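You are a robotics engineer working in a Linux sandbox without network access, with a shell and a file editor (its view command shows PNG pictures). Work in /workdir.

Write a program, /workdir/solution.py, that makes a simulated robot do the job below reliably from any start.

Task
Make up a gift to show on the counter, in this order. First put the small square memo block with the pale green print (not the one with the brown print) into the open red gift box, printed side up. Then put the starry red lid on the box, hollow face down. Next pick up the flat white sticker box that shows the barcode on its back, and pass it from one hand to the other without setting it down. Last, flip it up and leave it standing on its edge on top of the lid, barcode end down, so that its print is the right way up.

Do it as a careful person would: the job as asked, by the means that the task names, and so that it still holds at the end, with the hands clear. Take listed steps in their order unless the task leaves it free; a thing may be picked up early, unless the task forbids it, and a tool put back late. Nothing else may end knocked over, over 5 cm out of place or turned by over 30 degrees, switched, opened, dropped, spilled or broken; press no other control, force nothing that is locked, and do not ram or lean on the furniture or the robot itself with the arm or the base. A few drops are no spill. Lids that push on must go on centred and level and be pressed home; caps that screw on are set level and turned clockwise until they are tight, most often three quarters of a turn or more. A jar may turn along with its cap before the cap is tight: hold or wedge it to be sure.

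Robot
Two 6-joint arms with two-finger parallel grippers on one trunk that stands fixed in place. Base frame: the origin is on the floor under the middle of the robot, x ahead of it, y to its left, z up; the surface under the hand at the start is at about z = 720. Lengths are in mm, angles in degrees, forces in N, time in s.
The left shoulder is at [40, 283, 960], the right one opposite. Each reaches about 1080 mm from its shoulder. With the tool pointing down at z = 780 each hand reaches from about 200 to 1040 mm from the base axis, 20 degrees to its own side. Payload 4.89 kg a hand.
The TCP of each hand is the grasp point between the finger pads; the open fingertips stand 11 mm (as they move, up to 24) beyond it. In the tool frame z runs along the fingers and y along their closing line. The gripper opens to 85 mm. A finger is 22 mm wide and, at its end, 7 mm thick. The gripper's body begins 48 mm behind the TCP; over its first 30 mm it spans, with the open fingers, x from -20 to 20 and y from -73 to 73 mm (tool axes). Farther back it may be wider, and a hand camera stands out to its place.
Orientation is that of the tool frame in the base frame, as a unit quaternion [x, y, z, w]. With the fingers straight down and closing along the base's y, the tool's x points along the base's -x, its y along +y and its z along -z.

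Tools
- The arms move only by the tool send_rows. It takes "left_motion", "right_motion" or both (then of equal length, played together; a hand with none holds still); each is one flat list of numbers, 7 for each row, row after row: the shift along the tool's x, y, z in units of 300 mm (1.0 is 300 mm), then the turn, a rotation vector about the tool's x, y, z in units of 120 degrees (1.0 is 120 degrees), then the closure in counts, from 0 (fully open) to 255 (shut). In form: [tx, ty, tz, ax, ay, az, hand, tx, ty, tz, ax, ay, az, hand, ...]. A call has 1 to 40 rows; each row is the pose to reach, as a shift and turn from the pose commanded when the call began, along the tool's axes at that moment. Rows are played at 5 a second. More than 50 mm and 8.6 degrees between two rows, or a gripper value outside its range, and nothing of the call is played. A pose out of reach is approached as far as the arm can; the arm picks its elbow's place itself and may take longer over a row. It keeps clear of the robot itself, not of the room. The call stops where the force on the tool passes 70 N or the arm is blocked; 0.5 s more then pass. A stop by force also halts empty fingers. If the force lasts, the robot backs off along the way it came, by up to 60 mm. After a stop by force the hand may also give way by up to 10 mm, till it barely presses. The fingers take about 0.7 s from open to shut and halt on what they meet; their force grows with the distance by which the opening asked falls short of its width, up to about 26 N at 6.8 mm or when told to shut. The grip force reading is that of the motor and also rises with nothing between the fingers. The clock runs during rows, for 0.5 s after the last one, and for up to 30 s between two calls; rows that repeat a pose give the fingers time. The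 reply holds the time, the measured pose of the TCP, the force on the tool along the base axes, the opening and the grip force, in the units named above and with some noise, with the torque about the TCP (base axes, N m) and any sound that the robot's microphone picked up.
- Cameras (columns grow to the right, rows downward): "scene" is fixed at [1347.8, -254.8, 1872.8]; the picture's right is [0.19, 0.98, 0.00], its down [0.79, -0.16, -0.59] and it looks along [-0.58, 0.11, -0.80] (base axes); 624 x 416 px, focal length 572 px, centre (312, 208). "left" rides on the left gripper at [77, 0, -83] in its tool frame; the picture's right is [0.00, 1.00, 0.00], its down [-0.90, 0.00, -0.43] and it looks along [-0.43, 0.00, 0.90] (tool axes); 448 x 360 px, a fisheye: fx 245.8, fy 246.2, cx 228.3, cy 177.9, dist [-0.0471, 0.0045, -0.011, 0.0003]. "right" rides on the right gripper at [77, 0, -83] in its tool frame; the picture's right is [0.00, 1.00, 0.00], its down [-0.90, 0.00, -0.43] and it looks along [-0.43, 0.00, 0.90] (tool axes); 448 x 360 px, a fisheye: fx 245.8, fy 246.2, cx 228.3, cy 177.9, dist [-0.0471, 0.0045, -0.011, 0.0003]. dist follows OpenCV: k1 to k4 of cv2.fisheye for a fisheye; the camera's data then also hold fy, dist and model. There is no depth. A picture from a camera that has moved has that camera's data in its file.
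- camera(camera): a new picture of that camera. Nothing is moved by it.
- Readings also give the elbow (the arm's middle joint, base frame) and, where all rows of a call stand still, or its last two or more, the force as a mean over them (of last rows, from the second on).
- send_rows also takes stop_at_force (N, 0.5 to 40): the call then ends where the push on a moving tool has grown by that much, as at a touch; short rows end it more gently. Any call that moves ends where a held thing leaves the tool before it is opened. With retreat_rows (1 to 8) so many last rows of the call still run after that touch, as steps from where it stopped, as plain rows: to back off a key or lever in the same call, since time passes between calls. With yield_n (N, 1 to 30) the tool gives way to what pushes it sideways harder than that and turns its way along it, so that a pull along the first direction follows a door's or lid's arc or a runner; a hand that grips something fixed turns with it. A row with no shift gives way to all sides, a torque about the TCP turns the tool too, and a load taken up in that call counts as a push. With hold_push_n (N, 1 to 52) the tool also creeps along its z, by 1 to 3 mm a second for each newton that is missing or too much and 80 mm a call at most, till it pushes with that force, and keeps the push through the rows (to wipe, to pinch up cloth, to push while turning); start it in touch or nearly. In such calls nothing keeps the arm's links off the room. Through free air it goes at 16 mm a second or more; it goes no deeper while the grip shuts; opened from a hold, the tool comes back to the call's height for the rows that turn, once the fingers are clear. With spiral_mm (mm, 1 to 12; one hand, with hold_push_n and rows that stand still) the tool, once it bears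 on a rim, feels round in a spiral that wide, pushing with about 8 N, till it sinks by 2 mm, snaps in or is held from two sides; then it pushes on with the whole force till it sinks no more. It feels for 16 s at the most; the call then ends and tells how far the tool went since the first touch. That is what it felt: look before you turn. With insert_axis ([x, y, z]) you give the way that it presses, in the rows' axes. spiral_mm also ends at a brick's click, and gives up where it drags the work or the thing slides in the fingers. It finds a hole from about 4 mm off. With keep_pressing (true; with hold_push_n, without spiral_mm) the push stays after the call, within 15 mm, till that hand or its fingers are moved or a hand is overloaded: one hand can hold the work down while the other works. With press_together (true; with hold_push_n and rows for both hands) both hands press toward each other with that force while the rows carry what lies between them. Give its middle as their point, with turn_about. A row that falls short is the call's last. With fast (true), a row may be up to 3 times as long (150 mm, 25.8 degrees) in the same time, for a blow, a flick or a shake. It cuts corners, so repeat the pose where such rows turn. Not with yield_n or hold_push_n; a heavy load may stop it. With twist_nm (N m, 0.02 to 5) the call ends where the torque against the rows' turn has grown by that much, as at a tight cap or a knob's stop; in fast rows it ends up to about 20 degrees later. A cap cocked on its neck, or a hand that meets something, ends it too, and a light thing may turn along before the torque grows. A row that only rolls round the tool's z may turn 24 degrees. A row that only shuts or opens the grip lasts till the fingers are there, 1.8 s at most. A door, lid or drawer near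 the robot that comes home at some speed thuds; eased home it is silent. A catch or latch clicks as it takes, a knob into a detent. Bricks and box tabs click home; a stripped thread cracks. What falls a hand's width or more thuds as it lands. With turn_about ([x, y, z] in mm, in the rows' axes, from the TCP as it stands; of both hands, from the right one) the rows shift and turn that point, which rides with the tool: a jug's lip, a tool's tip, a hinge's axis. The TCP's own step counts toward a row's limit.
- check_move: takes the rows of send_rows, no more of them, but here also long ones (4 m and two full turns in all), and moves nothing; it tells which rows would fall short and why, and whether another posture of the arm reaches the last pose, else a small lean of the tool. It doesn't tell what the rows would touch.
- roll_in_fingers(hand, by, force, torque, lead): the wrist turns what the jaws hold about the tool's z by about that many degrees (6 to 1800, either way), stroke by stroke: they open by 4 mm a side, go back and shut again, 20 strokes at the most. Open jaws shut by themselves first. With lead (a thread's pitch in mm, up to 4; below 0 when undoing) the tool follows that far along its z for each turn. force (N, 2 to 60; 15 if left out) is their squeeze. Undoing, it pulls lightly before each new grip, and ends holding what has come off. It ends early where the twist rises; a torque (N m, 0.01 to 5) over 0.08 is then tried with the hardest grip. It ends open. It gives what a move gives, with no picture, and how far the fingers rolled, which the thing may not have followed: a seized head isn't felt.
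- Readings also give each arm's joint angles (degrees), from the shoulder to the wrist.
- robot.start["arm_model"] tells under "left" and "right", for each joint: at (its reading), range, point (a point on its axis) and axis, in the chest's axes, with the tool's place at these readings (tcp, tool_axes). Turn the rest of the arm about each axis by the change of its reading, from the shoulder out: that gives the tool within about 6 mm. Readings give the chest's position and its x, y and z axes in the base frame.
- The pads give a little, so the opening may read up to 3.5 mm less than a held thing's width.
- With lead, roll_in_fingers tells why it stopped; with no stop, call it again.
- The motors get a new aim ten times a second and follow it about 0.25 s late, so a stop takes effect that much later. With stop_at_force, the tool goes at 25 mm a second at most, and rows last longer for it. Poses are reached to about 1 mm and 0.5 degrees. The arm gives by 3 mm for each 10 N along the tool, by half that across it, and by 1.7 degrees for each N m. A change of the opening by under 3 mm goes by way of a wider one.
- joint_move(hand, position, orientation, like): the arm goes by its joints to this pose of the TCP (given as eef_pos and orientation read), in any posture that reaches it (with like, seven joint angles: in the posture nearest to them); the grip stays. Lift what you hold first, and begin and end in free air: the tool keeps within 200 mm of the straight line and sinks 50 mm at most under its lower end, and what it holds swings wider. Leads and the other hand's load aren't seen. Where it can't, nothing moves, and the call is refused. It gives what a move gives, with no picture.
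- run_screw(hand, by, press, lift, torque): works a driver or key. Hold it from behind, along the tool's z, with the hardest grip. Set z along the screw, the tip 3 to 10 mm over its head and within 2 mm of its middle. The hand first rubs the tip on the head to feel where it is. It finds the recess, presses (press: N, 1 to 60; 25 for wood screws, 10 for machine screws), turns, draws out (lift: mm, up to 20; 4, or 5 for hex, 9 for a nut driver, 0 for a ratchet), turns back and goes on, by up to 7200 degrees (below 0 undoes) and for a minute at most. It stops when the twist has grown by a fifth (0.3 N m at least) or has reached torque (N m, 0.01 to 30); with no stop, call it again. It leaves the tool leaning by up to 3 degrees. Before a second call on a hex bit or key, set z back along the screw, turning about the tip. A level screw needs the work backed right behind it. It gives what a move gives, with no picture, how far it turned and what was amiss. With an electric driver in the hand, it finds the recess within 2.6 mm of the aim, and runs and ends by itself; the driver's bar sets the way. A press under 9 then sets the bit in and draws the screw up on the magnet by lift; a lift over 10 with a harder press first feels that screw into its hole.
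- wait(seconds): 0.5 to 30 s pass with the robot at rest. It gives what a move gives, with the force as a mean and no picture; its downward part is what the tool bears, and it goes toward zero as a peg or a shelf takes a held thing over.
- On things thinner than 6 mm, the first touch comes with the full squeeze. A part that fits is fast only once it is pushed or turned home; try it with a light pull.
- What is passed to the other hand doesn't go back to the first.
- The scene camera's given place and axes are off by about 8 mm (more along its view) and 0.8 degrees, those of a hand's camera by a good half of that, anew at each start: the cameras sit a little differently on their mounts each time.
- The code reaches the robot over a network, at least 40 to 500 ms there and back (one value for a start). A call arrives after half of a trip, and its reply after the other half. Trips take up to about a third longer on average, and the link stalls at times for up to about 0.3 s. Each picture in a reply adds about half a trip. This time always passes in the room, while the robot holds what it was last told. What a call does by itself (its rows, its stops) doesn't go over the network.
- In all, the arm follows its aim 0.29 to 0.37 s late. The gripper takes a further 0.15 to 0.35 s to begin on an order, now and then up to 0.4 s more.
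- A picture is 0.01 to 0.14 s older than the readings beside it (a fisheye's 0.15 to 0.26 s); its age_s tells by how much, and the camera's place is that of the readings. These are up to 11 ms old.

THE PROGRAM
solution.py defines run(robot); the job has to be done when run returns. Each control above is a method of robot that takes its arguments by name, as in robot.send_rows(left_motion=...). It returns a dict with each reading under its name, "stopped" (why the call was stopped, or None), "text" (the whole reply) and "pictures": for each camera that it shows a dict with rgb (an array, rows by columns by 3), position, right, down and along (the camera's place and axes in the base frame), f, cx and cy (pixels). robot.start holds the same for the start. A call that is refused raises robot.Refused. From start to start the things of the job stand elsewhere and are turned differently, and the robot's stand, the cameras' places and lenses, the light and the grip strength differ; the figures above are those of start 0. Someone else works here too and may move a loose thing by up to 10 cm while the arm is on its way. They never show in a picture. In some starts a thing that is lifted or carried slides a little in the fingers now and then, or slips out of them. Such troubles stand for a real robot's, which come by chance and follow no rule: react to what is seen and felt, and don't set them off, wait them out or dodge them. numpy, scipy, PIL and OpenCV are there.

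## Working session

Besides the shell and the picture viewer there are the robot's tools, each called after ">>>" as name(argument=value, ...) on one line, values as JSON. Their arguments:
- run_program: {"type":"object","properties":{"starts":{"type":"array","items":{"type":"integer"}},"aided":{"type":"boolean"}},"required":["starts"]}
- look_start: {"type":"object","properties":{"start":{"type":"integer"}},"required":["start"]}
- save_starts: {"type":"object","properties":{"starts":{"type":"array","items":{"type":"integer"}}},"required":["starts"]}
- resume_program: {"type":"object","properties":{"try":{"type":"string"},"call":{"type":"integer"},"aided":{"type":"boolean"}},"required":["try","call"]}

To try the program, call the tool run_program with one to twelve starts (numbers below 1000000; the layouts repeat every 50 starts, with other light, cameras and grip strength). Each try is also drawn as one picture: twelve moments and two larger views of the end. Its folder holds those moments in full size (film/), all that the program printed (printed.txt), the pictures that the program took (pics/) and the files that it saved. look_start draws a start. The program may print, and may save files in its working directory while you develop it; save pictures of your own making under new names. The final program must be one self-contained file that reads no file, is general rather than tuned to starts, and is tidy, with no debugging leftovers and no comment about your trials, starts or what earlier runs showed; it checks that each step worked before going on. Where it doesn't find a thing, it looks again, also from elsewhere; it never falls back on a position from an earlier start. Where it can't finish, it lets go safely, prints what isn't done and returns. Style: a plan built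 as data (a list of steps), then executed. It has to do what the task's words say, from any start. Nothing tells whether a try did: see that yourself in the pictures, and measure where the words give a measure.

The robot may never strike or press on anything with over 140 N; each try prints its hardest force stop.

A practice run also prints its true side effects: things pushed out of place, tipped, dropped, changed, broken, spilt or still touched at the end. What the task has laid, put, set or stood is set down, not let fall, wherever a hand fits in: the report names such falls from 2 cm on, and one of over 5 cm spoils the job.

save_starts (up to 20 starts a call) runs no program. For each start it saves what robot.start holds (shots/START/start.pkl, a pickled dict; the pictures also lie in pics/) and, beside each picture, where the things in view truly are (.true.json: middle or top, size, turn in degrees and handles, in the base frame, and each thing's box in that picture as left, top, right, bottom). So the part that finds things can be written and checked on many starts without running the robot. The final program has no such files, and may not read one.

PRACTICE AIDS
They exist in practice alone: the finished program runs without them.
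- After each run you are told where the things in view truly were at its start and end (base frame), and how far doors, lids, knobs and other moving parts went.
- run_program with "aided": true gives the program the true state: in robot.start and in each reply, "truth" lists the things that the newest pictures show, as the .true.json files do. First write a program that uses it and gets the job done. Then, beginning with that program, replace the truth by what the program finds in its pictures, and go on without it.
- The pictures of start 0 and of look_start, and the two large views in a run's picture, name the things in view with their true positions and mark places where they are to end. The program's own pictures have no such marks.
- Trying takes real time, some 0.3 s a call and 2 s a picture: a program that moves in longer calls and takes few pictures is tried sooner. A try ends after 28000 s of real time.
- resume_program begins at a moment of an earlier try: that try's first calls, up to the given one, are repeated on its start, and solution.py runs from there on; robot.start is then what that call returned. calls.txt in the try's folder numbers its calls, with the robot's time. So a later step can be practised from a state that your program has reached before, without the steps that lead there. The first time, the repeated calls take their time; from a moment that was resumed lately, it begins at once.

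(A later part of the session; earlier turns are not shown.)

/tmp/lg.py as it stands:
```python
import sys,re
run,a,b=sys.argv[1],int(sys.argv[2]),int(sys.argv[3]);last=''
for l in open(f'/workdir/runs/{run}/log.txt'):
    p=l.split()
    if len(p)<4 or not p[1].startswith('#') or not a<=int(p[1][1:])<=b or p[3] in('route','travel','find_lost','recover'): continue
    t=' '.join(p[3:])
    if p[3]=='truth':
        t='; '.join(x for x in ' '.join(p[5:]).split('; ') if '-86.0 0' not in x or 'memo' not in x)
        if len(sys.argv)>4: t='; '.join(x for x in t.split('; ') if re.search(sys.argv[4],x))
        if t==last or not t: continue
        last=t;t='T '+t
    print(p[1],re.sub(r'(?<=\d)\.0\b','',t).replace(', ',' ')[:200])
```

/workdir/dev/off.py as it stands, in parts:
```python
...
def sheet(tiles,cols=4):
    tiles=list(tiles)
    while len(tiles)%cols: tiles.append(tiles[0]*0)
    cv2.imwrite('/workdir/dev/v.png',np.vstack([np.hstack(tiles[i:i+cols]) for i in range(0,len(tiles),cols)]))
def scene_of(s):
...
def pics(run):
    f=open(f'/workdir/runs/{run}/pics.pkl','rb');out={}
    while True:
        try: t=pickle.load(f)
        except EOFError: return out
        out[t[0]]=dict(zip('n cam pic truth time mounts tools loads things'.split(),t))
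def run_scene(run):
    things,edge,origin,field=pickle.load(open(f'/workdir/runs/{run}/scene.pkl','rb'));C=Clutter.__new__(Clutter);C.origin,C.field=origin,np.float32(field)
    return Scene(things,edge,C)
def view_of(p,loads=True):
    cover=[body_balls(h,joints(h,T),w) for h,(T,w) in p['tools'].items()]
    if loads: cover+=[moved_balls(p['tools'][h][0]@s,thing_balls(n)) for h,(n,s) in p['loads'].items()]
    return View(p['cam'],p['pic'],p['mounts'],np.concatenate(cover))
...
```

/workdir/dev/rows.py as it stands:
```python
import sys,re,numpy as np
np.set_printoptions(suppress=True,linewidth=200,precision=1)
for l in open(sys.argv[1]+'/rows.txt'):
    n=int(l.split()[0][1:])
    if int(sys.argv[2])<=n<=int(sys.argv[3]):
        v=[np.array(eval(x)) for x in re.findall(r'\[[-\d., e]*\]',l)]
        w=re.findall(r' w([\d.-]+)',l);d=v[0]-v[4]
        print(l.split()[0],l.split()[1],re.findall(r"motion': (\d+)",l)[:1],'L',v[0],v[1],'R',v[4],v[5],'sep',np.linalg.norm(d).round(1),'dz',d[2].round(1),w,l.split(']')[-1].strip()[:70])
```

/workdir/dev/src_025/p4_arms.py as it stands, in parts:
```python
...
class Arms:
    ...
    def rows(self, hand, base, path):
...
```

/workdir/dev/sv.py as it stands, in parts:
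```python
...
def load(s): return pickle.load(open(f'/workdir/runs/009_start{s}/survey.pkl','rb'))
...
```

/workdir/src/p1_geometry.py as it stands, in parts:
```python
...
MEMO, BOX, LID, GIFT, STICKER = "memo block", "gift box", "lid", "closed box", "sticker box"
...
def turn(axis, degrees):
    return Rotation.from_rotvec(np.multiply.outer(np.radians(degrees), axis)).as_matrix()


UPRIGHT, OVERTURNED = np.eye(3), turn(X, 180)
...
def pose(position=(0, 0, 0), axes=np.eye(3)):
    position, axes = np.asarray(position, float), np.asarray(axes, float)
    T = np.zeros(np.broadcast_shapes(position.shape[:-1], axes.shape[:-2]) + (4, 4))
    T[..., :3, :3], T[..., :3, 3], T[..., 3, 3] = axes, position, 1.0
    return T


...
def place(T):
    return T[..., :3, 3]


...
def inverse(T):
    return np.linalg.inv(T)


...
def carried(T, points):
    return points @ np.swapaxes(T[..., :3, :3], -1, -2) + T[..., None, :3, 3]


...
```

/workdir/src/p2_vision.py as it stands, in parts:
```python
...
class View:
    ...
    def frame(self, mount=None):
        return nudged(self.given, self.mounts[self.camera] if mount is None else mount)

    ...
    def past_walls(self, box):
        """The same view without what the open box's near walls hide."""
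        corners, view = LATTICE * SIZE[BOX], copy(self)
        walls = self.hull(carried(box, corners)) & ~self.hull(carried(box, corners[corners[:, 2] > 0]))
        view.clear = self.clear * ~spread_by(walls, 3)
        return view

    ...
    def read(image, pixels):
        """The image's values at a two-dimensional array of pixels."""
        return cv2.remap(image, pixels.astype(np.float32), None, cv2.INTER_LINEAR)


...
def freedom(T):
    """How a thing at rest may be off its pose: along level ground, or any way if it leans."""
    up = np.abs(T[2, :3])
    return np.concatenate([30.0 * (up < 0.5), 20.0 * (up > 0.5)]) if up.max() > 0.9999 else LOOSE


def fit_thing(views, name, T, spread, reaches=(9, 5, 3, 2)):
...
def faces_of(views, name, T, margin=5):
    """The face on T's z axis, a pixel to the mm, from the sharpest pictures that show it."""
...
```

>>> run_program(starts=[103,111,112,113,114,115,116,117,118,119,120,121], aided=true)

```text
start 103: the program ran to its end; ended at 270 s after 119 calls; force stops 0; side effects: none; picture: runs/026_start103/film.png
truly, at the start (base frame, mm): memo block middle [1000.0, 190.0, 731.0], turned 40.0 degrees; red gift box top [769.0, 86.0, 721.0], turned 160.0 degrees; gift box lid middle [908.0, -92.0, 730.0], turned 21.0 degrees; red gift box middle [769.0, 86.0, 750.0], turned 160.0 degrees; winter sticker box middle [691.0, 280.0, 729.0], turned -90.0 degrees; shopping basket right handle middle [781.0, 553.0, 954.0], turned to 90.0 degrees (shut 90.0, open -12.0); sponge middle [905.0, 420.0, 736.0]; spray bottle middle [1015.0, 425.0, 855.0], turned 0.0 degrees; shopping basket middle [780.0, 715.0, 835.0], turned -90.0 degrees
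truly, at the end (base frame, mm): memo block middle [769.0, 92.0, 735.0], turned -110.0 degrees; red gift box top [769.0, 86.0, 721.0], turned 160.0 degrees; gift box lid middle [908.0, -92.0, 730.0], turned 21.0 degrees; red gift box middle [769.0, 86.0, 750.0], turned 160.0 degrees; winter sticker box middle [691.0, 280.0, 729.0], turned -90.0 degrees; shopping basket right handle middle [781.0, 553.0, 954.0], turned to 90.0 degrees (shut 90.0, open -12.0)
truly, parts that move: shopping basket right handle turns from 90 (shut) to -12 (open) degrees: 90 at the start, 90 to 90 on the way, 90 at the end; spray bottle trigger turns from 0 (shut) to 20 (open) degrees: -0 at the start, -0 to -0 on the way, -0 at the end; shopping basket left handle turns from 90 (shut) to -12 (open) degrees: 90 at the start, 90 to 90 on the way, 90 at the end
put the memo block into the gift box: stopped in row 1 (left hand): the held thing left the tool; the commanded pose is now the measured one
put the memo block into the gift box: the memo block is not in the left hand
The gift is made up.

start 111: the program ran to its end; ended at 203 s after 107 calls; force stops 0; side effects: memo block was dropped, not set down; memo block was let fall 8 cm into its place; picture: runs/026_start111/film.png
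truly, at the start (base frame, mm): memo block middle [814.0, -154.0, 731.0], turned -38.0 degrees; red gift box top [669.0, -97.0, 721.0], turned -64.0 degrees; gift box lid middle [650.0, -420.0, 730.0], turned -90.0 degrees; red gift box middle [669.0, -97.0, 750.0], turned -64.0 degrees; winter sticker box middle [591.0, 180.0, 729.0], turned -90.0 degrees; shopping basket right handle middle [681.0, 453.0, 954.0], turned to 90.0 degrees (shut 90.0, open -12.0); parcel middle [860.0, -420.0, 755.0], turned -93.0 degrees; spray bottle trigger middle [878.0, 325.0, 945.0], turned to -0.0 degrees (shut 0.0, open 20.0); sponge middle [805.0, 320.0, 736.0]; marker pen middle [832.0, -575.0, 729.0], turned -15.0 degrees
truly, at the end (base frame, mm): memo block middle [669.0, -98.0, 735.0], turned 125.0 degrees; red gift box top [670.0, -97.0, 721.0], turned -64.0 degrees; gift box lid middle [650.0, -420.0, 730.0], turned -90.0 degrees; red gift box middle [670.0, -97.0, 750.0], turned -64.0 degrees; winter sticker box middle [591.0, 180.0, 729.0], turned -90.0 degrees; shopping basket middle [680.0, 615.0, 835.0], turned -90.0 degrees
truly, parts that move: shopping basket right handle turns from 90 (shut) to -12 (open) degrees: 90 at the start, 90 to 90 on the way, 90 at the end; spray bottle trigger turns from 0 (shut) to 20 (open) degrees: -0 at the start, -0 to -0 on the way, -0 at the end; shopping basket left handle turns from 90 (shut) to -12 (open) degrees: 90 at the start, 90 to 90 on the way, 90 at the end; sealer arm turns from -18 (shut) to 0 (open) degrees: -18 at the start, -18 to -18 on the way, -18 at the end
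put the memo block into the gift box: injected slip
The gift is made up.

start 112: the program ran to its end; ended at 144 s after 67 calls; force stops 0; side effects: memo block tipped; memo block was dropped, not set down; memo block was let fall 5 cm into its place; picture: runs/026_start112/film.png
truly, at the start (base frame, mm): memo block middle [868.0, -123.0, 731.0], turned -14.0 degrees; red gift box top [889.0, 42.0, 721.0], turned -9.0 degrees; gift box lid middle [685.0, -294.0, 730.0], turned 41.0 degrees; red gift box middle [889.0, 42.0, 750.0], turned -9.0 degrees; winter sticker box middle [641.0, 230.0, 729.0], turned -90.0 degrees; shopping basket right handle middle [731.0, 503.0, 954.0], turned to 90.0 degrees (shut 90.0, open -12.0); spray bottle trigger middle [928.0, 375.0, 945.0], turned to -0.0 degrees (shut 0.0, open 20.0); sponge middle [855.0, 370.0, 736.0]; spray bottle middle [965.0, 375.0, 855.0], turned 0.0 degrees; shopping basket middle [730.0, 665.0, 835.0], turned -90.0 degrees; parcel middle [910.0, -370.0, 755.0], turned -93.0 degrees
truly, at the end (base frame, mm): memo block middle [903.0, 61.0, 759.0], turned -104.0 degrees; red gift box top [889.0, 42.0, 721.0], turned -9.0 degrees; gift box lid middle [685.0, -294.0, 730.0], turned 41.0 degrees; red gift box middle [889.0, 42.0, 750.0], turned -9.0 degrees; winter sticker box middle [641.0, 230.0, 729.0], turned -90.0 degrees; shopping basket right handle middle [731.0, 503.0, 954.0], turned to 90.0 degrees (shut 90.0, open -12.0); shopping basket middle [730.0, 665.0, 835.0], turned -90.0 degrees
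truly, parts that move: shopping basket right handle turns from 90 (shut) to -12 (open) degrees: 90 at the start, 90 to 90 on the way, 90 at the end; spray bottle trigger turns from 0 (shut) to 20 (open) degrees: -0 at the start, -0 to -0 on the way, -0 at the end; shopping basket left handle turns from 90 (shut) to -12 (open) degrees: 90 at the start, 90 to 90 on the way, 90 at the end
put the memo block into the gift box: injected slip
put the memo block into the gift box: no way to take the memo block
put the memo block into the gift box: no way to take the memo block
put the memo block into the gift box: no way to take the memo block
put the memo block into the gift box: no way to take the memo block
put the memo block into the gift box: no way to take the memo block
put the memo block into the gift box: no way to take the memo block
put the memo block into the gift box: no way to take the memo block
put the memo block into the gift box: no way to take the memo block
put the memo block into the gift box: no way to take the memo block
put the memo block into the gift box: no way to take the memo block
put the memo block into the gift box: no way to take the memo block
put the memo block into the gift box: no way to take the memo block
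Not done: put the memo block into the gift box

start 113: the program ran to its end; ended at 189 s after 92 calls; force stops 0; side effects: memo block tipped; picture: runs/026_start113/film.png
truly, at the start (base frame, mm): memo block middle [961.0, -5.0, 731.0], turned -47.0 degrees; red gift box top [789.0, 90.0, 721.0], turned -94.0 degrees; gift box lid middle [841.0, -170.0, 730.0], turned 106.0 degrees; red gift box middle [789.0, 90.0, 750.0], turned -94.0 degrees; winter sticker box middle [641.0, 180.0, 729.0], turned -90.0 degrees; shopping basket right handle middle [731.0, 453.0, 954.0], turned to 90.0 degrees (shut 90.0, open -12.0); sponge middle [855.0, 320.0, 736.0]; shopping basket middle [730.0, 615.0, 835.0], turned -90.0 degrees; spray bottle middle [965.0, 325.0, 855.0], turned 0.0 degrees
truly, at the end (base frame, mm): memo block middle [793.0, 88.0, 735.0], turned 6.0 degrees; red gift box top [793.0, 89.0, 721.0], turned -94.0 degrees; gift box lid middle [841.0, -170.0, 730.0], turned 106.0 degrees; red gift box middle [793.0, 89.0, 750.0], turned -94.0 degrees; winter sticker box middle [641.0, 180.0, 729.0], turned -90.0 degrees; shopping basket right handle middle [731.0, 453.0, 954.0], turned to 90.0 degrees (shut 90.0, open -12.0); shopping basket middle [730.0, 615.0, 835.0], turned -90.0 degrees
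truly, parts that move: shopping basket right handle turns from 90 (shut) to -12 (open) degrees: 90 at the start, 90 to 90 on the way, 90 at the end; spray bottle trigger turns from 0 (shut) to 20 (open) degrees: -0 at the start, -0 to -0 on the way, -0 at the end; shopping basket left handle turns from 90 (shut) to -12 (open) degrees: 90 at the start, 90 to 90 on the way, 90 at the end
put the memo block into the gift box: injected slip
The gift is made up.

start 114: the program ran to its end; ended at 688 s after 281 calls; force stops 0; side effects: memo block tipped; picture: runs/026_start114/film.png
truly, at the start (base frame, mm): memo block middle [1027.0, -214.0, 731.0], turned -73.0 degrees; red gift box top [924.0, -12.0, 721.0], turned -22.0 degrees; gift box lid middle [738.0, -145.0, 730.0], turned -94.0 degrees; red gift box middle [924.0, -12.0, 750.0], turned -22.0 degrees; winter sticker box middle [691.0, 180.0, 729.0], turned -90.0 degrees; shopping basket right handle middle [781.0, 453.0, 954.0], turned to 90.0 degrees (shut 90.0, open -12.0); spray bottle trigger middle [978.0, 325.0, 945.0], turned to -0.0 degrees (shut 0.0, open 20.0); sponge middle [905.0, 320.0, 736.0]; shopping basket middle [780.0, 615.0, 835.0], turned -90.0 degrees; spray bottle middle [1015.0, 325.0, 855.0], turned 0.0 degrees
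truly, at the end (base frame, mm): memo block middle [930.0, 1.0, 735.0], turned -21.0 degrees; red gift box top [927.0, -6.0, 721.0], turned -21.0 degrees; gift box lid middle [738.0, -145.0, 730.0], turned -94.0 degrees; red gift box middle [927.0, -6.0, 750.0], turned -21.0 degrees; winter sticker box middle [691.0, 180.0, 729.0], turned -90.0 degrees; shopping basket right handle middle [781.0, 453.0, 954.0], turned to 90.0 degrees (shut 90.0, open -12.0)
truly, parts that move: shopping basket right handle turns from 90 (shut) to -12 (open) degrees: 90 at the start, 90 to 90 on the way, 90 at the end; spray bottle trigger turns from 0 (shut) to 20 (open) degrees: -0 at the start, -0 to -0 on the way, -0 at the end; shopping basket left handle turns from 90 (shut) to -12 (open) degrees: 90 at the start, 90 to 90 on the way, 90 at the end; sealer arm turns from -18 (shut) to 0 (open) degrees: -18 at the start, -18 to -18 on the way, -18 at the end; sealer time dial turns from -60 (shut) to 60 (open) degrees: -60 at the start, -60 to -60 on the way, -60 at the end
put the memo block into the gift box: the memo block is not where it was
put the memo block into the gift box: injected slip
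put the memo block into the gift box: the memo block is not where it was
put the memo block into the gift box: a hand met something on its way
put the memo block into the gift box: a hand met something on its way
put the memo block into the gift box: a hand met something on its way
put the memo block into the gift box: a hand met something on its way
put the memo block into the gift box: a hand met something on its way
put the memo block into the gift box: a hand met something on its way
put the memo block into the gift box: a hand met something on its way
Not done: put the memo block into the gift box

start 115: the program ran to its end; ended at 426 s after 181 calls; force stops 0; side effects: memo block tipped; memo block was dropped, not set down; memo block was let fall 8 cm into its place; picture: runs/026_start115/film.png
truly, at the start (base frame, mm): memo block middle [705.0, -114.0, 731.0], turned 1.0 degrees; red gift box top [821.0, 106.0, 721.0], turned 74.0 degrees; gift box lid middle [613.0, -397.0, 730.0], turned 2.0 degrees; red gift box middle [821.0, 106.0, 750.0], turned 74.0 degrees; winter sticker box middle [591.0, 230.0, 729.0], turned -90.0 degrees; spray bottle trigger middle [878.0, 375.0, 945.0], turned to -0.0 degrees (shut 0.0, open 20.0); shopping basket right handle middle [681.0, 503.0, 954.0], turned to 90.0 degrees (shut 90.0, open -12.0); sponge middle [805.0, 370.0, 736.0]; spray bottle middle [915.0, 375.0, 855.0], turned 0.0 degrees; parcel middle [860.0, -370.0, 755.0], turned -93.0 degrees; stamp card middle [1015.0, 255.0, 720.0], turned -90.0 degrees
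truly, at the end (base frame, mm): memo block middle [693.0, 161.0, 741.0], turned 64.0 degrees; red gift box top [821.0, 106.0, 721.0], turned 74.0 degrees; gift box lid middle [613.0, -397.0, 730.0], turned 2.0 degrees; red gift box middle [821.0, 106.0, 750.0], turned 74.0 degrees; winter sticker box middle [590.0, 230.0, 729.0], turned -90.0 degrees; shopping basket right handle middle [681.0, 503.0, 954.0], turned to 90.0 degrees (shut 90.0, open -12.0); shopping basket middle [680.0, 665.0, 835.0], turned -90.0 degrees
truly, parts that move: spray bottle trigger turns from 0 (shut) to 20 (open) degrees: -0 at the start, -0 to -0 on the way, -0 at the end; shopping basket right handle turns from 90 (shut) to -12 (open) degrees: 90 at the start, 90 to 90 on the way, 90 at the end; shopping basket left handle turns from 90 (shut) to -12 (open) degrees: 90 at the start, 90 to 90 on the way, 90 at the end; sealer arm turns from -18 (shut) to 0 (open) degrees: -18 at the start, -18 to -18 on the way, -18 at the end; sealer time dial turns from -60 (shut) to 60 (open) degrees: -60 at the start, -60 to -60 on the way, -60 at the end
put the memo block into the gift box: the left hand missed the memo block
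put the memo block into the gift box: the memo block is not in the left hand
put the memo block into the gift box: injected slip
put the memo block into the gift box: the memo block is not where it was
put the memo block into the gift box: no way to take the memo block
put the memo block into the gift box: no way to take the memo block
put the memo block into the gift box: no way to take the memo block
put the memo block into the gift box: no way to take the memo block
put the memo block into the gift box: no way to take the memo block
put the memo block into the gift box: no way to take the memo block
put the memo block into the gift box: no way to take the memo block
Not done: put the memo block into the gift box

start 116: the program ran to its end; ended at 318 s after 144 calls; force stops 0; side effects: memo block was dropped, not set down; memo block was let fall 5 cm into its place; picture: runs/026_start116/film.png
truly, at the start (base frame, mm): memo block middle [874.0, -83.0, 731.0], turned 36.0 degrees; red gift box top [696.0, 10.0, 721.0], turned -88.0 degrees; gift box lid middle [606.0, -468.0, 730.0], turned 55.0 degrees; red gift box middle [696.0, 10.0, 750.0], turned -88.0 degrees; winter sticker box middle [591.0, 180.0, 729.0], turned -90.0 degrees; shopping basket right handle middle [681.0, 453.0, 954.0], turned to 90.0 degrees (shut 90.0, open -12.0); spray bottle trigger middle [878.0, 325.0, 945.0], turned to -0.0 degrees (shut 0.0, open 20.0); parcel middle [860.0, -420.0, 755.0], turned -93.0 degrees; sponge middle [805.0, 320.0, 736.0]; spray bottle middle [915.0, 325.0, 855.0], turned 0.0 degrees; marker pen middle [832.0, -575.0, 729.0], turned -15.0 degrees; pen pot middle [950.0, -578.0, 769.0], turned -90.0 degrees; memo block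 middle [1028.0, -280.0, 731.0], turned -86.0 degrees
truly, at the end (base frame, mm): memo block middle [691.0, 11.0, 735.0], turned -88.0 degrees; red gift box top [696.0, 11.0, 721.0], turned -88.0 degrees; gift box lid middle [606.0, -468.0, 730.0], turned 55.0 degrees; red gift box middle [696.0, 11.0, 750.0], turned -88.0 degrees; winter sticker box middle [591.0, 180.0, 729.0], turned -90.0 degrees; shopping basket right handle middle [681.0, 453.0, 954.0], turned to 90.0 degrees (shut 90.0, open -12.0); shopping basket middle [680.0, 615.0, 835.0], turned -90.0 degrees
truly, parts that move: shopping basket right handle turns from 90 (shut) to -12 (open) degrees: 90 at the start, 90 to 90 on the way, 90 at the end; spray bottle trigger turns from 0 (shut) to 20 (open) degrees: -0 at the start, -0 to -0 on the way, -0 at the end; shopping basket left handle turns from 90 (shut) to -12 (open) degrees: 90 at the start, 90 to 90 on the way, 90 at the end
put the memo block into the gift box: injected slip
The gift is made up.

start 117: the program ran to its end; ended at 786 s after 411 calls; force stops 0; side effects: memo block tipped; memo block was dropped, not set down; memo block was let fall 6 cm into its place; picture: runs/026_start117/film.png
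truly, at the start (base frame, mm): memo block middle [951.0, -22.0, 731.0], turned -176.0 degrees; red gift box top [743.0, -39.0, 721.0], turned -162.0 degrees; gift box lid middle [667.0, -227.0, 730.0], turned -19.0 degrees; red gift box middle [743.0, -39.0, 750.0], turned -162.0 degrees; winter sticker box middle [641.0, 230.0, 729.0], turned -90.0 degrees; shopping basket right handle middle [731.0, 503.0, 954.0], turned to 90.0 degrees (shut 90.0, open -12.0); spray bottle trigger middle [928.0, 375.0, 945.0], turned to -0.0 degrees (shut 0.0, open 20.0); sponge middle [855.0, 370.0, 736.0]; spray bottle middle [965.0, 375.0, 855.0], turned 0.0 degrees; shopping basket middle [730.0, 665.0, 835.0], turned -90.0 degrees; parcel middle [910.0, -370.0, 755.0], turned -93.0 degrees
truly, at the end (base frame, mm): memo block middle [794.0, -20.0, 759.0], turned 105.0 degrees; red gift box top [743.0, -39.0, 721.0], turned -162.0 degrees; gift box lid middle [667.0, -227.0, 730.0], turned -19.0 degrees; red gift box middle [743.0, -39.0, 750.0], turned -162.0 degrees; winter sticker box middle [641.0, 230.0, 729.0], turned -90.0 degrees; shopping basket right handle middle [731.0, 503.0, 954.0], turned to 90.0 degrees (shut 90.0, open -12.0); shopping basket middle [730.0, 665.0, 835.0], turned -90.0 degrees
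truly, parts that move: shopping basket right handle turns from 90 (shut) to -12 (open) degrees: 90 at the start, 90 to 90 on the way, 90 at the end; spray bottle trigger turns from 0 (shut) to 20 (open) degrees: -0 at the start, -0 to -0 on the way, -0 at the end; shopping basket left handle turns from 90 (shut) to -12 (open) degrees: 90 at the start, 90 to 90 on the way, 90 at the end; sealer time dial turns from -60 (shut) to 60 (open) degrees: -60 at the start, -60 to -60 on the way, -60 at the end; sealer arm turns from -18 (shut) to 0 (open) degrees: -18 at the start, -18 to -18 on the way, -18 at the end
put the memo block into the gift box: injected slip
put the memo block into the gift box: the memo block is not where it was
put the memo block into the gift box: the memo block is not found
put the memo block into the gift box: the memo block is not found
put the memo block into the gift box: the memo block is not found
put the memo block into the gift box: the memo block is not found
put the memo block into the gift box: the memo block is not found
put the memo block into the gift box: the memo block is not found
put the memo block into the gift box: no way to take the memo block
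put the memo block into the gift box: no way to take the memo block
put the memo block into the gift box: no way to take the memo block
put the memo block into the gift box: no way to take the memo block
put the memo block into the gift box: no way to take the memo block
Not done: put the memo block into the gift box

start 118: the program ran to its end; ended at 305 s after 124 calls; force stops 0; side effects: none; picture: runs/026_start118/film.png
truly, at the start (base frame, mm): memo block middle [826.0, -241.0, 731.0], turned -106.0 degrees; red gift box top [778.0, -42.0, 721.0], turned -49.0 degrees; gift box lid middle [702.0, -423.0, 730.0], turned 134.0 degrees; red gift box middle [778.0, -42.0, 750.0], turned -49.0 degrees; winter sticker box middle [691.0, 230.0, 729.0], turned -90.0 degrees
truly, at the end (base frame, mm): memo block middle [776.0, -47.0, 735.0], turned -49.0 degrees; red gift box top [780.0, -43.0, 721.0], turned -49.0 degrees; gift box lid middle [702.0, -423.0, 730.0], turned 134.0 degrees; red gift box middle [780.0, -43.0, 750.0], turned -49.0 degrees; winter sticker box middle [691.0, 230.0, 729.0], turned -90.0 degrees
truly, parts that move: shopping basket right handle turns from 90 (shut) to -12 (open) degrees: 90 at the start, 90 to 90 on the way, 90 at the end; spray bottle trigger turns from 0 (shut) to 20 (open) degrees: -0 at the start, -0 to -0 on the way, -0 at the end; shopping basket left handle turns from 90 (shut) to -12 (open) degrees: 90 at the start, 90 to 90 on the way, 90 at the end
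put the memo block into the gift box: injected slip
put the memo block into the gift box: the right hand missed the memo block
The gift is made up.

start 119: the program ran to its end; ended at 363 s after 183 calls; force stops 0; side effects: none; picture: runs/026_start119/film.png
truly, at the start (base frame, mm): memo block middle [755.0, -92.0, 731.0], turned -85.0 degrees; red gift box top [832.0, 63.0, 721.0], turned -31.0 degrees; gift box lid middle [676.0, -404.0, 730.0], turned 106.0 degrees; red gift box middle [832.0, 63.0, 750.0], turned -31.0 degrees; winter sticker box middle [591.0, 180.0, 729.0], turned -90.0 degrees; shopping basket right handle middle [681.0, 453.0, 954.0], turned to 90.0 degrees (shut 90.0, open -12.0); spray bottle trigger middle [878.0, 325.0, 945.0], turned to -0.0 degrees (shut 0.0, open 20.0); sponge middle [805.0, 320.0, 736.0]; spray bottle middle [915.0, 325.0, 855.0], turned 0.0 degrees; shopping basket middle [680.0, 615.0, 835.0], turned -90.0 degrees
truly, at the end (base frame, mm): memo block middle [832.0, 63.0, 735.0], turned -111.0 degrees; red gift box top [832.0, 63.0, 721.0], turned -31.0 degrees; gift box lid middle [676.0, -404.0, 730.0], turned 106.0 degrees; red gift box middle [832.0, 63.0, 750.0], turned -31.0 degrees; winter sticker box middle [591.0, 180.0, 729.0], turned -90.0 degrees; shopping basket middle [680.0, 615.0, 835.0], turned -90.0 degrees
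truly, parts that move: shopping basket right handle turns from 90 (shut) to -12 (open) degrees: 90 at the start, 90 to 90 on the way, 90 at the end; spray bottle trigger turns from 0 (shut) to 20 (open) degrees: -0 at the start, -0 to -0 on the way, -0 at the end; shopping basket left handle turns from 90 (shut) to -12 (open) degrees: 90 at the start, 90 to 90 on the way, 90 at the end
put the memo block into the gift box: a hand met something on its way
put the memo block into the gift box: injected slip
put the memo block into the gift box: the memo block is not where it was
The gift is made up.

start 120: the program ran to its end; ended at 277 s after 126 calls; force stops 0; side effects: none; picture: runs/026_start120/film.png
truly, at the start (base frame, mm): memo block middle [945.0, -31.0, 731.0], turned 164.0 degrees; red gift box top [861.0, 125.0, 721.0], turned 131.0 degrees; gift box lid middle [722.0, -269.0, 730.0], turned -54.0 degrees; red gift box middle [861.0, 125.0, 750.0], turned 131.0 degrees; winter sticker box middle [641.0, 230.0, 729.0], turned -90.0 degrees; shopping basket right handle middle [731.0, 503.0, 954.0], turned to 90.0 degrees (shut 90.0, open -12.0); spray bottle trigger middle [928.0, 375.0, 945.0], turned to -0.0 degrees (shut 0.0, open 20.0); sponge middle [855.0, 370.0, 736.0]
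truly, at the end (base frame, mm): memo block middle [866.0, 128.0, 735.0], turned -50.0 degrees; red gift box top [861.0, 125.0, 721.0], turned 131.0 degrees; gift box lid middle [722.0, -269.0, 730.0], turned -54.0 degrees; red gift box middle [861.0, 125.0, 750.0], turned 131.0 degrees; winter sticker box middle [641.0, 230.0, 729.0], turned -90.0 degrees; shopping basket right handle middle [731.0, 503.0, 954.0], turned to 90.0 degrees (shut 90.0, open -12.0); shopping basket middle [730.0, 665.0, 835.0], turned -90.0 degrees
truly, parts that move: shopping basket right handle turns from 90 (shut) to -12 (open) degrees: 90 at the start, 90 to 90 on the way, 90 at the end; spray bottle trigger turns from 0 (shut) to 20 (open) degrees: -0 at the start, -0 to -0 on the way, -0 at the end; shopping basket left handle turns from 90 (shut) to -12 (open) degrees: 90 at the start, 90 to 90 on the way, 90 at the end; sealer time dial turns from -60 (shut) to 60 (open) degrees: -60 at the start, -60 to -60 on the way, -60 at the end; sealer arm turns from -18 (shut) to 0 (open) degrees: -18 at the start, -18 to -18 on the way, -18 at the end
put the memo block into the gift box: injected slip
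The gift is made up.

start 121: the program ran to its end; ended at 660 s after 266 calls; force stops 0; side effects: memo block tipped; memo block was dropped, not set down; memo block was let fall 12 cm into its place; picture: runs/026_start121/film.png
truly, at the start (base frame, mm): memo block middle [922.0, -42.0, 731.0], turned 46.0 degrees; red gift box top [804.0, 153.0, 721.0], turned 0.0 degrees; gift box lid middle [707.0, -352.0, 730.0], turned 47.0 degrees; red gift box middle [804.0, 153.0, 750.0], turned 0.0 degrees; winter sticker box middle [641.0, 230.0, 729.0], turned -90.0 degrees; shopping basket right handle middle [731.0, 503.0, 954.0], turned to 90.0 degrees (shut 90.0, open -12.0); parcel middle [910.0, -370.0, 755.0], turned -93.0 degrees; spray bottle trigger middle [928.0, 375.0, 945.0], turned to -0.0 degrees (shut 0.0, open 20.0); sponge middle [855.0, 370.0, 736.0]; marker pen middle [882.0, -525.0, 729.0], turned -15.0 degrees; spray bottle middle [965.0, 375.0, 855.0], turned 0.0 degrees
truly, at the end (base frame, mm): memo block middle [805.0, 157.0, 735.0], turned -91.0 degrees; red gift box top [807.0, 143.0, 721.0], turned -1.0 degrees; gift box lid middle [707.0, -352.0, 730.0], turned 47.0 degrees; red gift box middle [807.0, 143.0, 750.0], turned -1.0 degrees; winter sticker box middle [641.0, 230.0, 729.0], turned -90.0 degrees; shopping basket right handle middle [731.0, 503.0, 954.0], turned to 90.0 degrees (shut 90.0, open -12.0); shopping basket middle [730.0, 665.0, 835.0], turned -90.0 degrees
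truly, parts that move: shopping basket right handle turns from 90 (shut) to -12 (open) degrees: 90 at the start, 90 to 90 on the way, 90 at the end; spray bottle trigger turns from 0 (shut) to 20 (open) degrees: -0 at the start, -0 to -0 on the way, -0 at the end; shopping basket left handle turns from 90 (shut) to -12 (open) degrees: 90 at the start, 90 to 90 on the way, 90 at the end; sealer arm turns from -18 (shut) to 0 (open) degrees: -18 at the start, -18 to -18 on the way, -18 at the end
put the memo block into the gift box: injected slip
put the memo block into the gift box: a hand met something on its way
put the memo block into the gift box: a hand met something on its way
put the memo block into the gift box: a hand met something on its way
put the memo block into the gift box: the memo block is not where it was
put the memo block into the gift box: a hand met something on its way
put the memo block into the gift box: a hand met something on its way
put the memo block into the gift box: the memo block is not where it was
put the memo block into the gift box: the memo block is not where it was
put the memo block into the gift box: a hand met something on its way
put the memo block into the gift box: a hand met something on its way
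Not done: put the memo block into the gift box
```

```bash
cd /workdir; cat > /tmp/lm.sh <<'E'
#!/bin/bash
# after the injection: compact log
echo "== $1"; python /tmp/lg.py $1 34 2000 memo | sed -n '/INJECT/,$p' | grep -vE 'glance|confirm|=====|slide Move' | sed 's/memo block//g; s/take the  -> //; s/-> None//' | cut -c1-${3:-150} | head -${2:-20}
E
chmod +x /tmp/lm.sh; for r in 111 116 113; do /tmp/lm.sh 026_start$r 24; done
```

```text
== 026_start111
#44 !! INJECT [memorim,20,5,0]
#55 T  [657 -83 735] -50 0
#65 locate  [left,right,scene] -> True [[657.1 -83.1 735] h40.2 z[0 0 1]]
#65 easiest Move(3.64,slide,,{'left': ('[[0 0 33.5] h90 z[0 0 -1]]' 40)},[[668.9 -96.7 735] h40.2 z[0 0 1]])
#70 locate  [left] -> True [[657.8 -83.5 735] h40.2 z[0 0 1]]
#73 touch_down left [[657.8 -83.5 768.5] h130.2 z[0 0 -1]] 8 
#75 T  [657 -84 735] -50 0
#80 T  [669 -97 735] -50 0
#81 locate  [left] -> True [[669.7 -97.3 735] h40.1 z[0 0 1]]
#81 easiest Move(0.82,put,,{'left': ('[[0 0 9.3] h180 z[0 0 -1]]' 74)},[[668.9 -96.7 735] h-144.1 z[0 0 1]])
#86 locate  [left] -> True [[669.4 -96.3 735] h40.2 z[0 0 1]]
#88 feel_way {left:[[669.4 -96.3 744.3] h-139.8 z[0 0 -1]]} 
#90 grasp left  [[669.4 -96.3 735] h40.2 z[0 0 1]] 
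#95 T  [670 -97 819] 126 0
#96 locate gift box [left] -> True [[669.3 -98 750] h115.7 z[0 0 1]]
#99 touch_down left [[668.6 -98.2 745.1] h35.8 z[0.01 0 -1]] 20 
#105 T  [669 -98 735] 125 0
#105 locate gift box [left] -> True [[669.7 -97.2 750] h115.9 z[0 0 1]]
== 026_start116
#44 !! INJECT [memorim,50,0,0]
#55 T  [685 -10 735] -7 180
#65 locate  [left,right,scene] -> True [[684.4 -10.7 735] h-6.4 z[-0 -0 -1]]
#65 locate  [left,right,scene] -> True [[684.6 -11.2 735] h-6.6 z[-0 -0 -1]]
#65 easiest Move(22.95,slide,,{'left': ('[[0 -0 -33.5] h120 z[0 0 1]]' 40)},[[696.3 9.9 735] h-6.6 z[-0 -0 -1]])
#70 locate  [left] -> True [[685.7 -8.5 735] h-6.3 z[-0 -0 -1]]
#73 touch_down left [[685.7 -8.5 768.5] h-126.3 z[-0 -0 -1]] 8 
#80 T  [696 8 735] -7 180
#81 locate  [left] -> True [[697 9.8 735] h-6.4 z[-0 -0 -1]]
#81 easiest Move(22.35,shift,,{'right': ('[[-0 -0 -9.3] h0 z[0 0 1]]' 74)},[[571.6 17.4 731] h134.9 z[0 0 -1]])
#88 locate  [right] -> True [[695.1 7.5 735] h-6.3 z[-0 -0 -1]]
#90 feel_way {right:[[695.1 7.5 744.3] h-6.3 z[0 -0 -1]]} 
#92 grasp right  [[695.1 7.5 735] h-6.3 z[-0 -0 -1]] 
#98 touch_down right [[572.1 18 742.4] h135.1 z[0 -0 -1]] 20 
#100 easiest Move(5.30,shift,,{'right': ('[[-0 -5.9 -12.1] h-90 z[0 0.74 0.67]]' 74)},[[695.7 -194.1 755] h160.4 z[-0.34 -0.94 0]])
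#105 locate  [right] -> True [[572.3 20.6 731] h135.4 z[0 0 -1]]
#107 feel_way {right:[[568.1 16.4 743.1] h-134.6 z[0.52 0.53 -0.67]]} 
#109 grasp right  [[572.3 20.6 731] h135.4 z[0 0 -1]] 
#114 touch_down right [[700 -182.6 760.8] h-109.3 z[-0.23 -0.63 -0.74]] 20 
#116 easiest Move(0.89,put,,{'right': ('[[-0 -3.3 12.4] h-90 z[0 0.41 -0.91]]' 74)},[[689.3 9.6 735] h-87.6 z[0 0 1]])
#121 T  [696 -194 755] 161 90
#122 locate  [right] -> True [[697.3 -193.6 755] h161.5 z[-0.32 -0.95 0]]
#124 feel_way {right:[[693.4 -205.3 758.3] h71.5 z[0.29 0.87 -0.41]]} 
#126 grasp right  [[697.3 -193.6 755] h161.5 z[-0.32 -0.95 0]] 
== 026_start113
#44 !! INJECT [memorim,0,42,0]
#55 T  [809 88 735] 175 180
#65 locate gift box [left,right,scene] -> True [[791.6 89.9 750] h85.7 z[0 0 1]]
#65 locate  [left,right,scene] -> True [[809 87.1 735] h85.8 z[0 0 1]]
#65 locate  [left,right,scene] -> True [[808.5 87.7 735] h85.3 z[0 0 1]]
#65 easiest Move(2.19,put,,{'left': ('[[0 0 9.3] h90 z[0 0 -1]]' 74)},[[791.6 89.9 735] h-84.3 z[0 0 1]])
#71 locate  [left] -> True [[809.1 88 735] h85.3 z[0 0 1]]
#73 feel_way {left:[[809.1 88 744.3] h175.3 z[0 0 -1]]} 
#75 grasp left  [[809.1 88 735] h85.3 z[0 0 1]] 
#80 T  [793 90 813] 6 179
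#81 locate gift box [left] -> True [[792.4 89 750] h85.7 z[0 0 1]]
#84 touch_down left [[793.4 88.7 744.1] h6 z[0 0 -1]] 20 
#90 T  [793 88 735] 6 180
#90 locate gift box [left] -> True [[792.3 89.7 750] h85.5 z[0 0 1]]
```

```bash
cd /workdir; for r in 116 118 119 120 114 121 115 117 112; do echo == $r; python /tmp/lg.py 026_start$r 34 2000 memo | sed -n '/INJECT/,$p' | grep -E 'T memo|grasp|easiest|STOP|SOUND|feel_way.*met' | sed 's/memo block//g; s/take the  -> //; s/-> None//; s/easiest Move//; s/,{.*},/ /' | cut -c1-78 | uniq -f1 | head -13 | tr '\n' '|'; echo; done; python dev/rows.py runs/026_start111 97 102 | cut -c1-200
```

```text
== 116
#55 T  [685 -10 735] -7 180|#65 (22.95,slide, [[696.3 9.9 735] h-6.6 z[-0 -0 -1]])|#80 T  [696 8 735] -7 180|#81 (22.35,shift, [[571.6 17.4 731] h134.9 z[0 0 -1]])|#92 grasp right  [[695.1 7.5 735] h-6.3 z[-0 -0 -1]] |#100 (5.30,shift, [[695.7 -194.1 755] h160.4 z[-0.34 -0.94 0]])|#109 grasp right  [[572.3 20.6 731] h135.4 z[0 0 -1]] |#116 (0.89,put, [[689.3 9.6 735] h-87.6 z[0 0 1]])|#121 T  [696 -194 755] 161 90|#126 grasp right  [[697.3 -193.6 755] h161.5 z[-0.32 -0.95 0]] |#132 T  [690 9 822] -88 1|#142 T  [691 11 735] -88 0|
== 118
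#55 T  [657 68 731] 136 180|#65 (5.28,shift, [[699.4 -167 755] h61.2 z[-0.48 -0.88 0]])|#74 !! grasp right  [[661.2 71.3 731] h-134.2 z[-0 0 -1]] -> the right hand mi|#76 (6.23,shift, [[803 -202.3 755] h87.1 z[-0.05 -1 0]])|#80 T  [703 97 731] 137 180|#81 (6.69,shift, [[803 -202.3 755] h87.1 z[-0.05 -1 0]])|#90 grasp right  [[704.7 97.1 731] h-133.3 z[-0 0 -1]] |#97 (0.78,put, [[772.5 -46.9 735] h-138.7 z[0 0 1]])|#102 T  [803 -201 755] 177 90|#107 grasp right  [[804.2 -200.6 755] h87.1 z[-0.05 -1 0]] |#112 T  [772 -48 819] -48 0|#113 T  [773 -48 819] -48 0|#122 T  [776 -47 735] -49 0|
== 119
#70 T  [759 52 791] -39 0|#114 (0.37,put, [[831.9 62.3 735] h159.4 z[0 0 1]])|#123 grasp left  [[758.2 52.1 791] h-129.2 z[0 -0 1]] |#128 T  [832 62 821] -130 1|#138 T  [832 63 735] -131 0|#156 (1.41,put, [[832.2 63.2 735] h139.4 z[0 0 1]])|#166 grasp left  [[832.7 64 735.3] h139.3 z[0.01 -0 1]] |#171 T  [833 62 819] -110 0|#181 T  [832 63 735] -111 0|
== 120
#55 T  [808 143 791] -139 0|#99 (0.59,put, [[860.9 125.1 735] h-139.5 z[0 0 1]])|#108 grasp left  [[807.3 143.5 791.5] h130.9 z[0 -0.01 1]] |#114 T  [866 130 820] -50 0|#124 T  [866 128 735] -50 0|
== 114
#101 T  [889 -81 755] -31 90|#145 (6.01,shift, [[672.1 65.7 755] h-95.7 z[-1 0.1 0]])|#154 grasp right  [[888.8 -80.8 755] h148.8 z[0.52 0.86 0]] |#161 (0.93,put, [[925.7 -5.3 735] h157.5 z[0 0 1]])|#166 T  [673 66 755] 84 90|#171 grasp right  [[675.9 65.7 755] h-94.4 z[-1 0.08 0]] |#176 T  [927 -6 822] -23 179|#186 T  [928 -6 735] -23 180|#204 (8.74,shift, [[683.5 -266.1 755] h-28.5 z[0.48 0.88 0]])|#213 !! feel_way {right:[[925.7 -8.4 747.5] h-112.8 z[0.16 0.37 -0.91]]} -> a |#215 (11.79,shift, [[683.5 -266.1 755] h-28.5 z[0.48 0.88 0]])|#219 T  [928 -4 735] -23 180|#223 !! feel_way {right:[[926.5 -6.3 747.5] h-112.5 z[0.16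 0.37 -0.91]]} -> a |
== 121
#55 T  [802 170 735] -90 180|#65 (11.18,shift, [[619.3 -201.3 755] h-112.5 z[-0.38 -0.92 0]])|#73 !! feel_way {right:[[802.3 167.6 747.7] h90.5 z[-0 0.59 -0.81]]} -> a hand|#75 (8.46,shift, [[626.1 -257.9 755] h44.8 z[0.71 0.7 0]])|#80 T  [801 172 735] -90 180|#84 !! feel_way {right:[[800.9 168.9 747.4] h-89.8 z[-0 0.41 -0.91]]} -> a han|#86 (21.25,shift, [[619.3 -201.3 755] h-112.5 z[-0.38 -0.92 0]])|#94 !! feel_way {right:[[800.8 168.5 747.7] h-89.9 z[-0 0.59 -0.81]]} -> a han|#96 (23.03,slide, [[803.3 156.3 735] h90.1 z[0 0 -1]])|#102 T  [800 175 735] -90 180|#126 (15.91,shift, [[626.1 -257.9 755] h44.8 z[0.71 0.7 0]])|#135 !! feel_way {right:[[800.2 172.5 747.4] h-90.2 z[0 0.41 -0.91]]} -> a han|#137 (15.93,shift, [[619.3 -201.3 755] h-112.5 z[-0.38 -0.92 0]])|
== 115
#99 T  [693 161 741] 64 163|#109 (5.19,shift, [[584.5 110.9 755] h112.6 z[0.38 -0.92 0]])|#167 (20.49,put, [[813.4 107.8 735] h-15.5 z[0 0 1]])|#173 !! easiest [Move(140.42,put, [[820.1 106 |
== 117
#56 T  [794 -20 759] 105 90|#66 (33.65,shift, [[696.9 111.7 731] h-7.3 z[0 0 1]])|#411 !! easiest [Move(108.71,put, [[742.2 -38|
== 112
#57 T  [903 61 759] -104 126|#67 !! easiest [Move(151.74,put, [[887.4 34.2 735] h-88.6 z[0 0 1]]),Move(151.|
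#97 182.2 ['3'] L [669.7 -96.9 819.9] [-0.1  0.2 -0.1] R [ 422.  -473.2 1076.4] [ 0.  -0.4  0.8] sep 518.4 dz -256.5 ['70.0', '85.1'] 
#98 186.2 ['16'] L [ 667.3 -100.   751.9] [-0.1  0.9 -1.2] R [ 422.  -473.2 1076.4] [ 0.2  0.6 -0.2] sep 552.0 dz -324.5 ['70.0', '85.1'] 
#99 188.3 ['13'] L [668.  -98.4 745.3] [-0.2  0.6 -0.1] R [ 422.  -473.2 1076.5] [0.7 1.3 0.6] sep 557.4 dz -331.2 ['70.0', '85.1'] stopped in row 8 (left hand): the force on the tool changed by as mu
#100 189.6 ['1'] L [668.  -98.4 745.3] [-0.3  0.5 -0.4] R [ 422.  -473.2 1076.4] [ 0.5  0.3 -0.1] sep 557.3 dz -331.1 ['79.1', '85.1'] 
#101 192.4 ['10'] L [669.5 -97.7 839.3] [-0.6  0.1  0.7] R [ 422.  -473.2 1076.5] [-0.7 -0.3  0.7] sep 508.4 dz -237.2 ['79.1', '85.1'] 
```

```bash
cd /workdir; export OMP_NUM_THREADS=1 OPENBLAS_NUM_THREADS=1; python - <<'E'
exec(open('/workdir/dev/off.py').read())
P=pics('026_start114');p=P[min(k for k in P if k>=166)];print([t for t in p['truth'] if 'memo' in str(t.get('name'))])
P=pics('026_start113');p=P[90];print([t for t in p['truth'] if 'memo' in str(t.get('name'))])
D=pickle.load(open('/tmp/memofaces.pkl','rb'));import collections;print(collections.Counter((d[3],d[4]) for d in D))
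E
cat dev/dbg.py | head -60
```

```text
[{'name': 'memo block', 'centre': [673.0, 66.0, 755.0], 'size': [70.0, 70.0, 22.0], 'yaw': 84.0, 'tilt': 90, 'foot_top_z': [720.0, 790.0]}]
[{'name': 'memo block', 'centre': [793.0, 88.0, 735.0], 'size': [70.0, 70.0, 22.0], 'yaw': 6.0, 'tilt': 180, 'foot_top_z': [724.0, 746.0]}]
Counter({('green', False): 205, ('green', True): 113, ('brown', False): 102, ('back', True): 54})


# ---- development logging
import time as _time, traceback as _tb
import pickle as _pk
_p = open('pics.pkl', 'wb'); _g = open('rows.txt', 'w')
_f = open('log.txt', 'w'); _W = []; _t0 = _time.time()
def _fmt(a):
    if isinstance(a, Fit): return f"fit(s={a.support:.2f},f={a.firmness},n={a.sought})"
    if isinstance(a, np.ndarray) and a.shape == (4, 4): return f"[{place(a).round(1).tolist()} h{heading(a):.1f} z{a[:3,2].round(2).tolist()}]"
    if isinstance(a, np.ndarray): return str(a.round(2).tolist()) if a.size < 10 else 'arr'
    if isinstance(a, Move): return f"Move({a.strain:.2f},{a.kind},{a.holds.name},{ {h:(_fmt(g),float(o)) for h,(g,o) in a.holds.way(a.index).items()} },{_fmt(a.target)})"
    if isinstance(a, dict): return '{' + ','.join(f"{k}:{_fmt(v)}" for k, v in a.items()) + '}'
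    if isinstance(a, (list, tuple)): return '[' + ','.join(_fmt(v) for v in a[:6]) + ']'
    if isinstance(a, float): return f"{a:.2f}"
    if isinstance(a, (View,)): return a.camera
    if isinstance(a, (Worker, Scene, Arms, Holds)): return ''
    return str(a)
def LOG(*a):
    w = _W[0] if _W else None
    _f.write(f"{w.arms.reading['time'] if w else 0:6.1f} #{w.arms.robot.n if w else 0} r{_time.time()-_t0:.0f} " + ' '.join(_fmt(x) for x in a) + '\n'); _f.flush()
def err(A, B):
    D = inverse(B) @ A
    return np.concatenate([place(D), Rotation.from_matrix(D[:3, :3]).as_rotvec(degrees=True)]).round(1)
def _wrap(owner, name):
    f = owner[name] if isinstance(owner, dict) else getattr(owner, name)
    def g(*a, **k):
        try: r = f(*a, **k)
        except Trouble as e:
            LOG('!!', name, *a, '->', e); raise
        LOG(name, *(a if name not in ('easiest',) else a[1:]), '->', r, *([a[0].scene.things[a[1]]] if name == 'locate' else []))
        return r
    if isinstance(owner, dict): owner[name] = g
    else: setattr(owner, name, g)
for _n in ('travel', 'touch_down', 'locate', 'glance', 'follow_sticker', 'recover', 'grasp', 'feel_way', 'slide', 'confirm', 'find_lost'): _wrap(Worker, _n)
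for _n in ('easiest', 'nudge_box', 'put_lid_aside'): _wrap(globals(), _n)
class _Robot:
    def __init__(s, r): s.r, s.n, s.start, s.Refused = r, 0, r.start, r.Refused
    def __getattr__(s, k):
        def f(**kw):
            s.n += 1; r = getattr(s.r, k)(**kw)
            if k == 'check_move':
                if 'fall short' in r['text']: LOG('!! check', r['text'][:200])
                return r
            if k == 'camera':
                _pk.dump((s.n, kw['camera'], r['pictures'][kw['camera']], r.get('truth'), _W[0].arms.reading['time'], {c: m.copy() for c, m in _W[0].arms.mounts.items()}, {h: (_W[0].arms.tool(h), _W[0].arms.opening(h)) for h in HANDS}, dict(_W[0].loads), dict(_W[0].scene.things) if _W[0].scene else None), _p); _p.flush()
            else:
                _g.write(f"#{s.n} {r['time']} {k} { {a: (len(b) // 7 if 'motion' in a else b) for a, b in kw.items()} } " + ' | '.join(f"{r[h + '_eef_pos']} F{r[h + '_contact_force']} M{r[h + '_moment']} w{r[h + '_gripper_width']} g{r[h + '_gripper_force']} q{r[h + '_joint angles']}" for h in HANDS) + f" {r.get('stopped') or ''}\n"); _g.flush()
            if r.get('stopped') and 'as was asked' not in r['stopped']: LOG('STOP', r['stopped'])
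            if 'heard' in r.get('text', ''): LOG('SOUND', r['text'].split('heard')[-1][:60].strip())
            if r.get('truth') and k == 'camera':
                LOG('   truth', kw['camera'], '; '.join(f"{t['name'][-11:]} {t['centre']} {t.get('yaw')} {t.get('tilt')}" for t in r['truth'] if 'centre' in t and any(x in t['name'] for x in ('memo', 'gift box', 'sticker')) and t.get('size')))
            return r
        return f
_init = Worker.__init__
def _winit(s, robot): _init(s, robot); _W[:] = [s]
Worker.__init__ = _winit
_carry_out = carry_out
def carry_out(step, work, troubles):
    LOG('=====', step.title, work.scene.things if work.scene else '')
```

```bash
cd /workdir; export OMP_NUM_THREADS=1 OPENBLAS_NUM_THREADS=1; cat > /tmp/t14.py <<'E'
exec(open('/workdir/dev/off.py').read())
import os
out=[]
for d in sorted(glob.glob('runs/02[1-6]_start*')):
    run=d.split('/')[1]
    if not os.path.exists(d+'/scene.pkl'): continue
    P=pics(run);S=run_scene(run);last=P[max(P)]['mounts']
    for k,p in P.items():
        if not p['truth'] or p['loads']: continue
        p['mounts']=last;v=None
        for t in p['truth']:
            if t['name']!='memo block' or 'centre' not in t or t.get('tilt') not in (0,90,180): continue
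            brown=abs(t['yaw']+86)<.6 and t['centre'][0]>1020 and t['centre'][1]<-170
            if t['tilt']==90:
                Ts=[pose(t['centre'],turn(Z,t['yaw']+a)@turn(X,90)) for a in (0,90)]
            else: Ts=[pose(t['centre'],turn(Z,t['yaw']))]
            v=v or view_of(p);inb=t['centre'][2] in (735,759)
            w=v.past_walls(p['things'][BOX]) if inb and p['things'] and BOX in p['things'] else v
            f=max((fit_thing([w],MEMO,T,freedom(T)*.1,(3,2)) for T in Ts),key=lambda f:f.support)
            if f.support<.6: continue
            for T in (f.pose,f.pose@pose(axes=OVERTURNED)):
                for face in faces_of([w],MEMO,T):
                    eye=carried(inverse(T),place(w.frame())[None])[0]
                    out.append([run,k,p['cam'],'brown' if brown else {0:'green',180:'back',90:'edge'}[t['tilt']],inb,np.sqrt(w.lens['f']**2*eye[2]/np.linalg.norm(eye)**3),face])
pickle.dump(out,open('/tmp/memofaces2.pkl','wb'))
import collections;print(collections.Counter((d[3],d[4]) for d in out))
E
time python /tmp/t14.py; cat > /tmp/t15.py <<'E'
exec(open('/workdir/dev/off.py').read())
D=pickle.load(open('/tmp/memofaces2.pkl','rb'));rng=np.random.default_rng(0);rows=[]
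for lab,inb in (('green',False),('green',True),('back',False),('back',True),('brown',False),('edge',None)):
    L=sorted([d for d in D if d[3]==lab and inb in (None,d[4])],key=lambda d:d[5]);L=[L[int(i)] for i in np.linspace(0,len(L)-1,16)]
    rows.append(np.hstack([cv2.putText(cv2.resize(np.uint8(d[6][...,::-1]),None,fx=1.8,fy=1.8),f'{d[5]:.2f}',(2,12),0,.4,(0,0,255)) for d in L]))
cv2.imwrite('dev/v.png',np.vstack(rows))
E
python /tmp/t15.py
```

```text
Counter({('green', False): 1347, ('brown', False): 417, ('green', True): 416, ('back', True): 225, ('edge', False): 32, ('edge', True): 32, ('back', False): 8})
real	1m48.124s
user	1m44.276s
sys	0m2.577s
```

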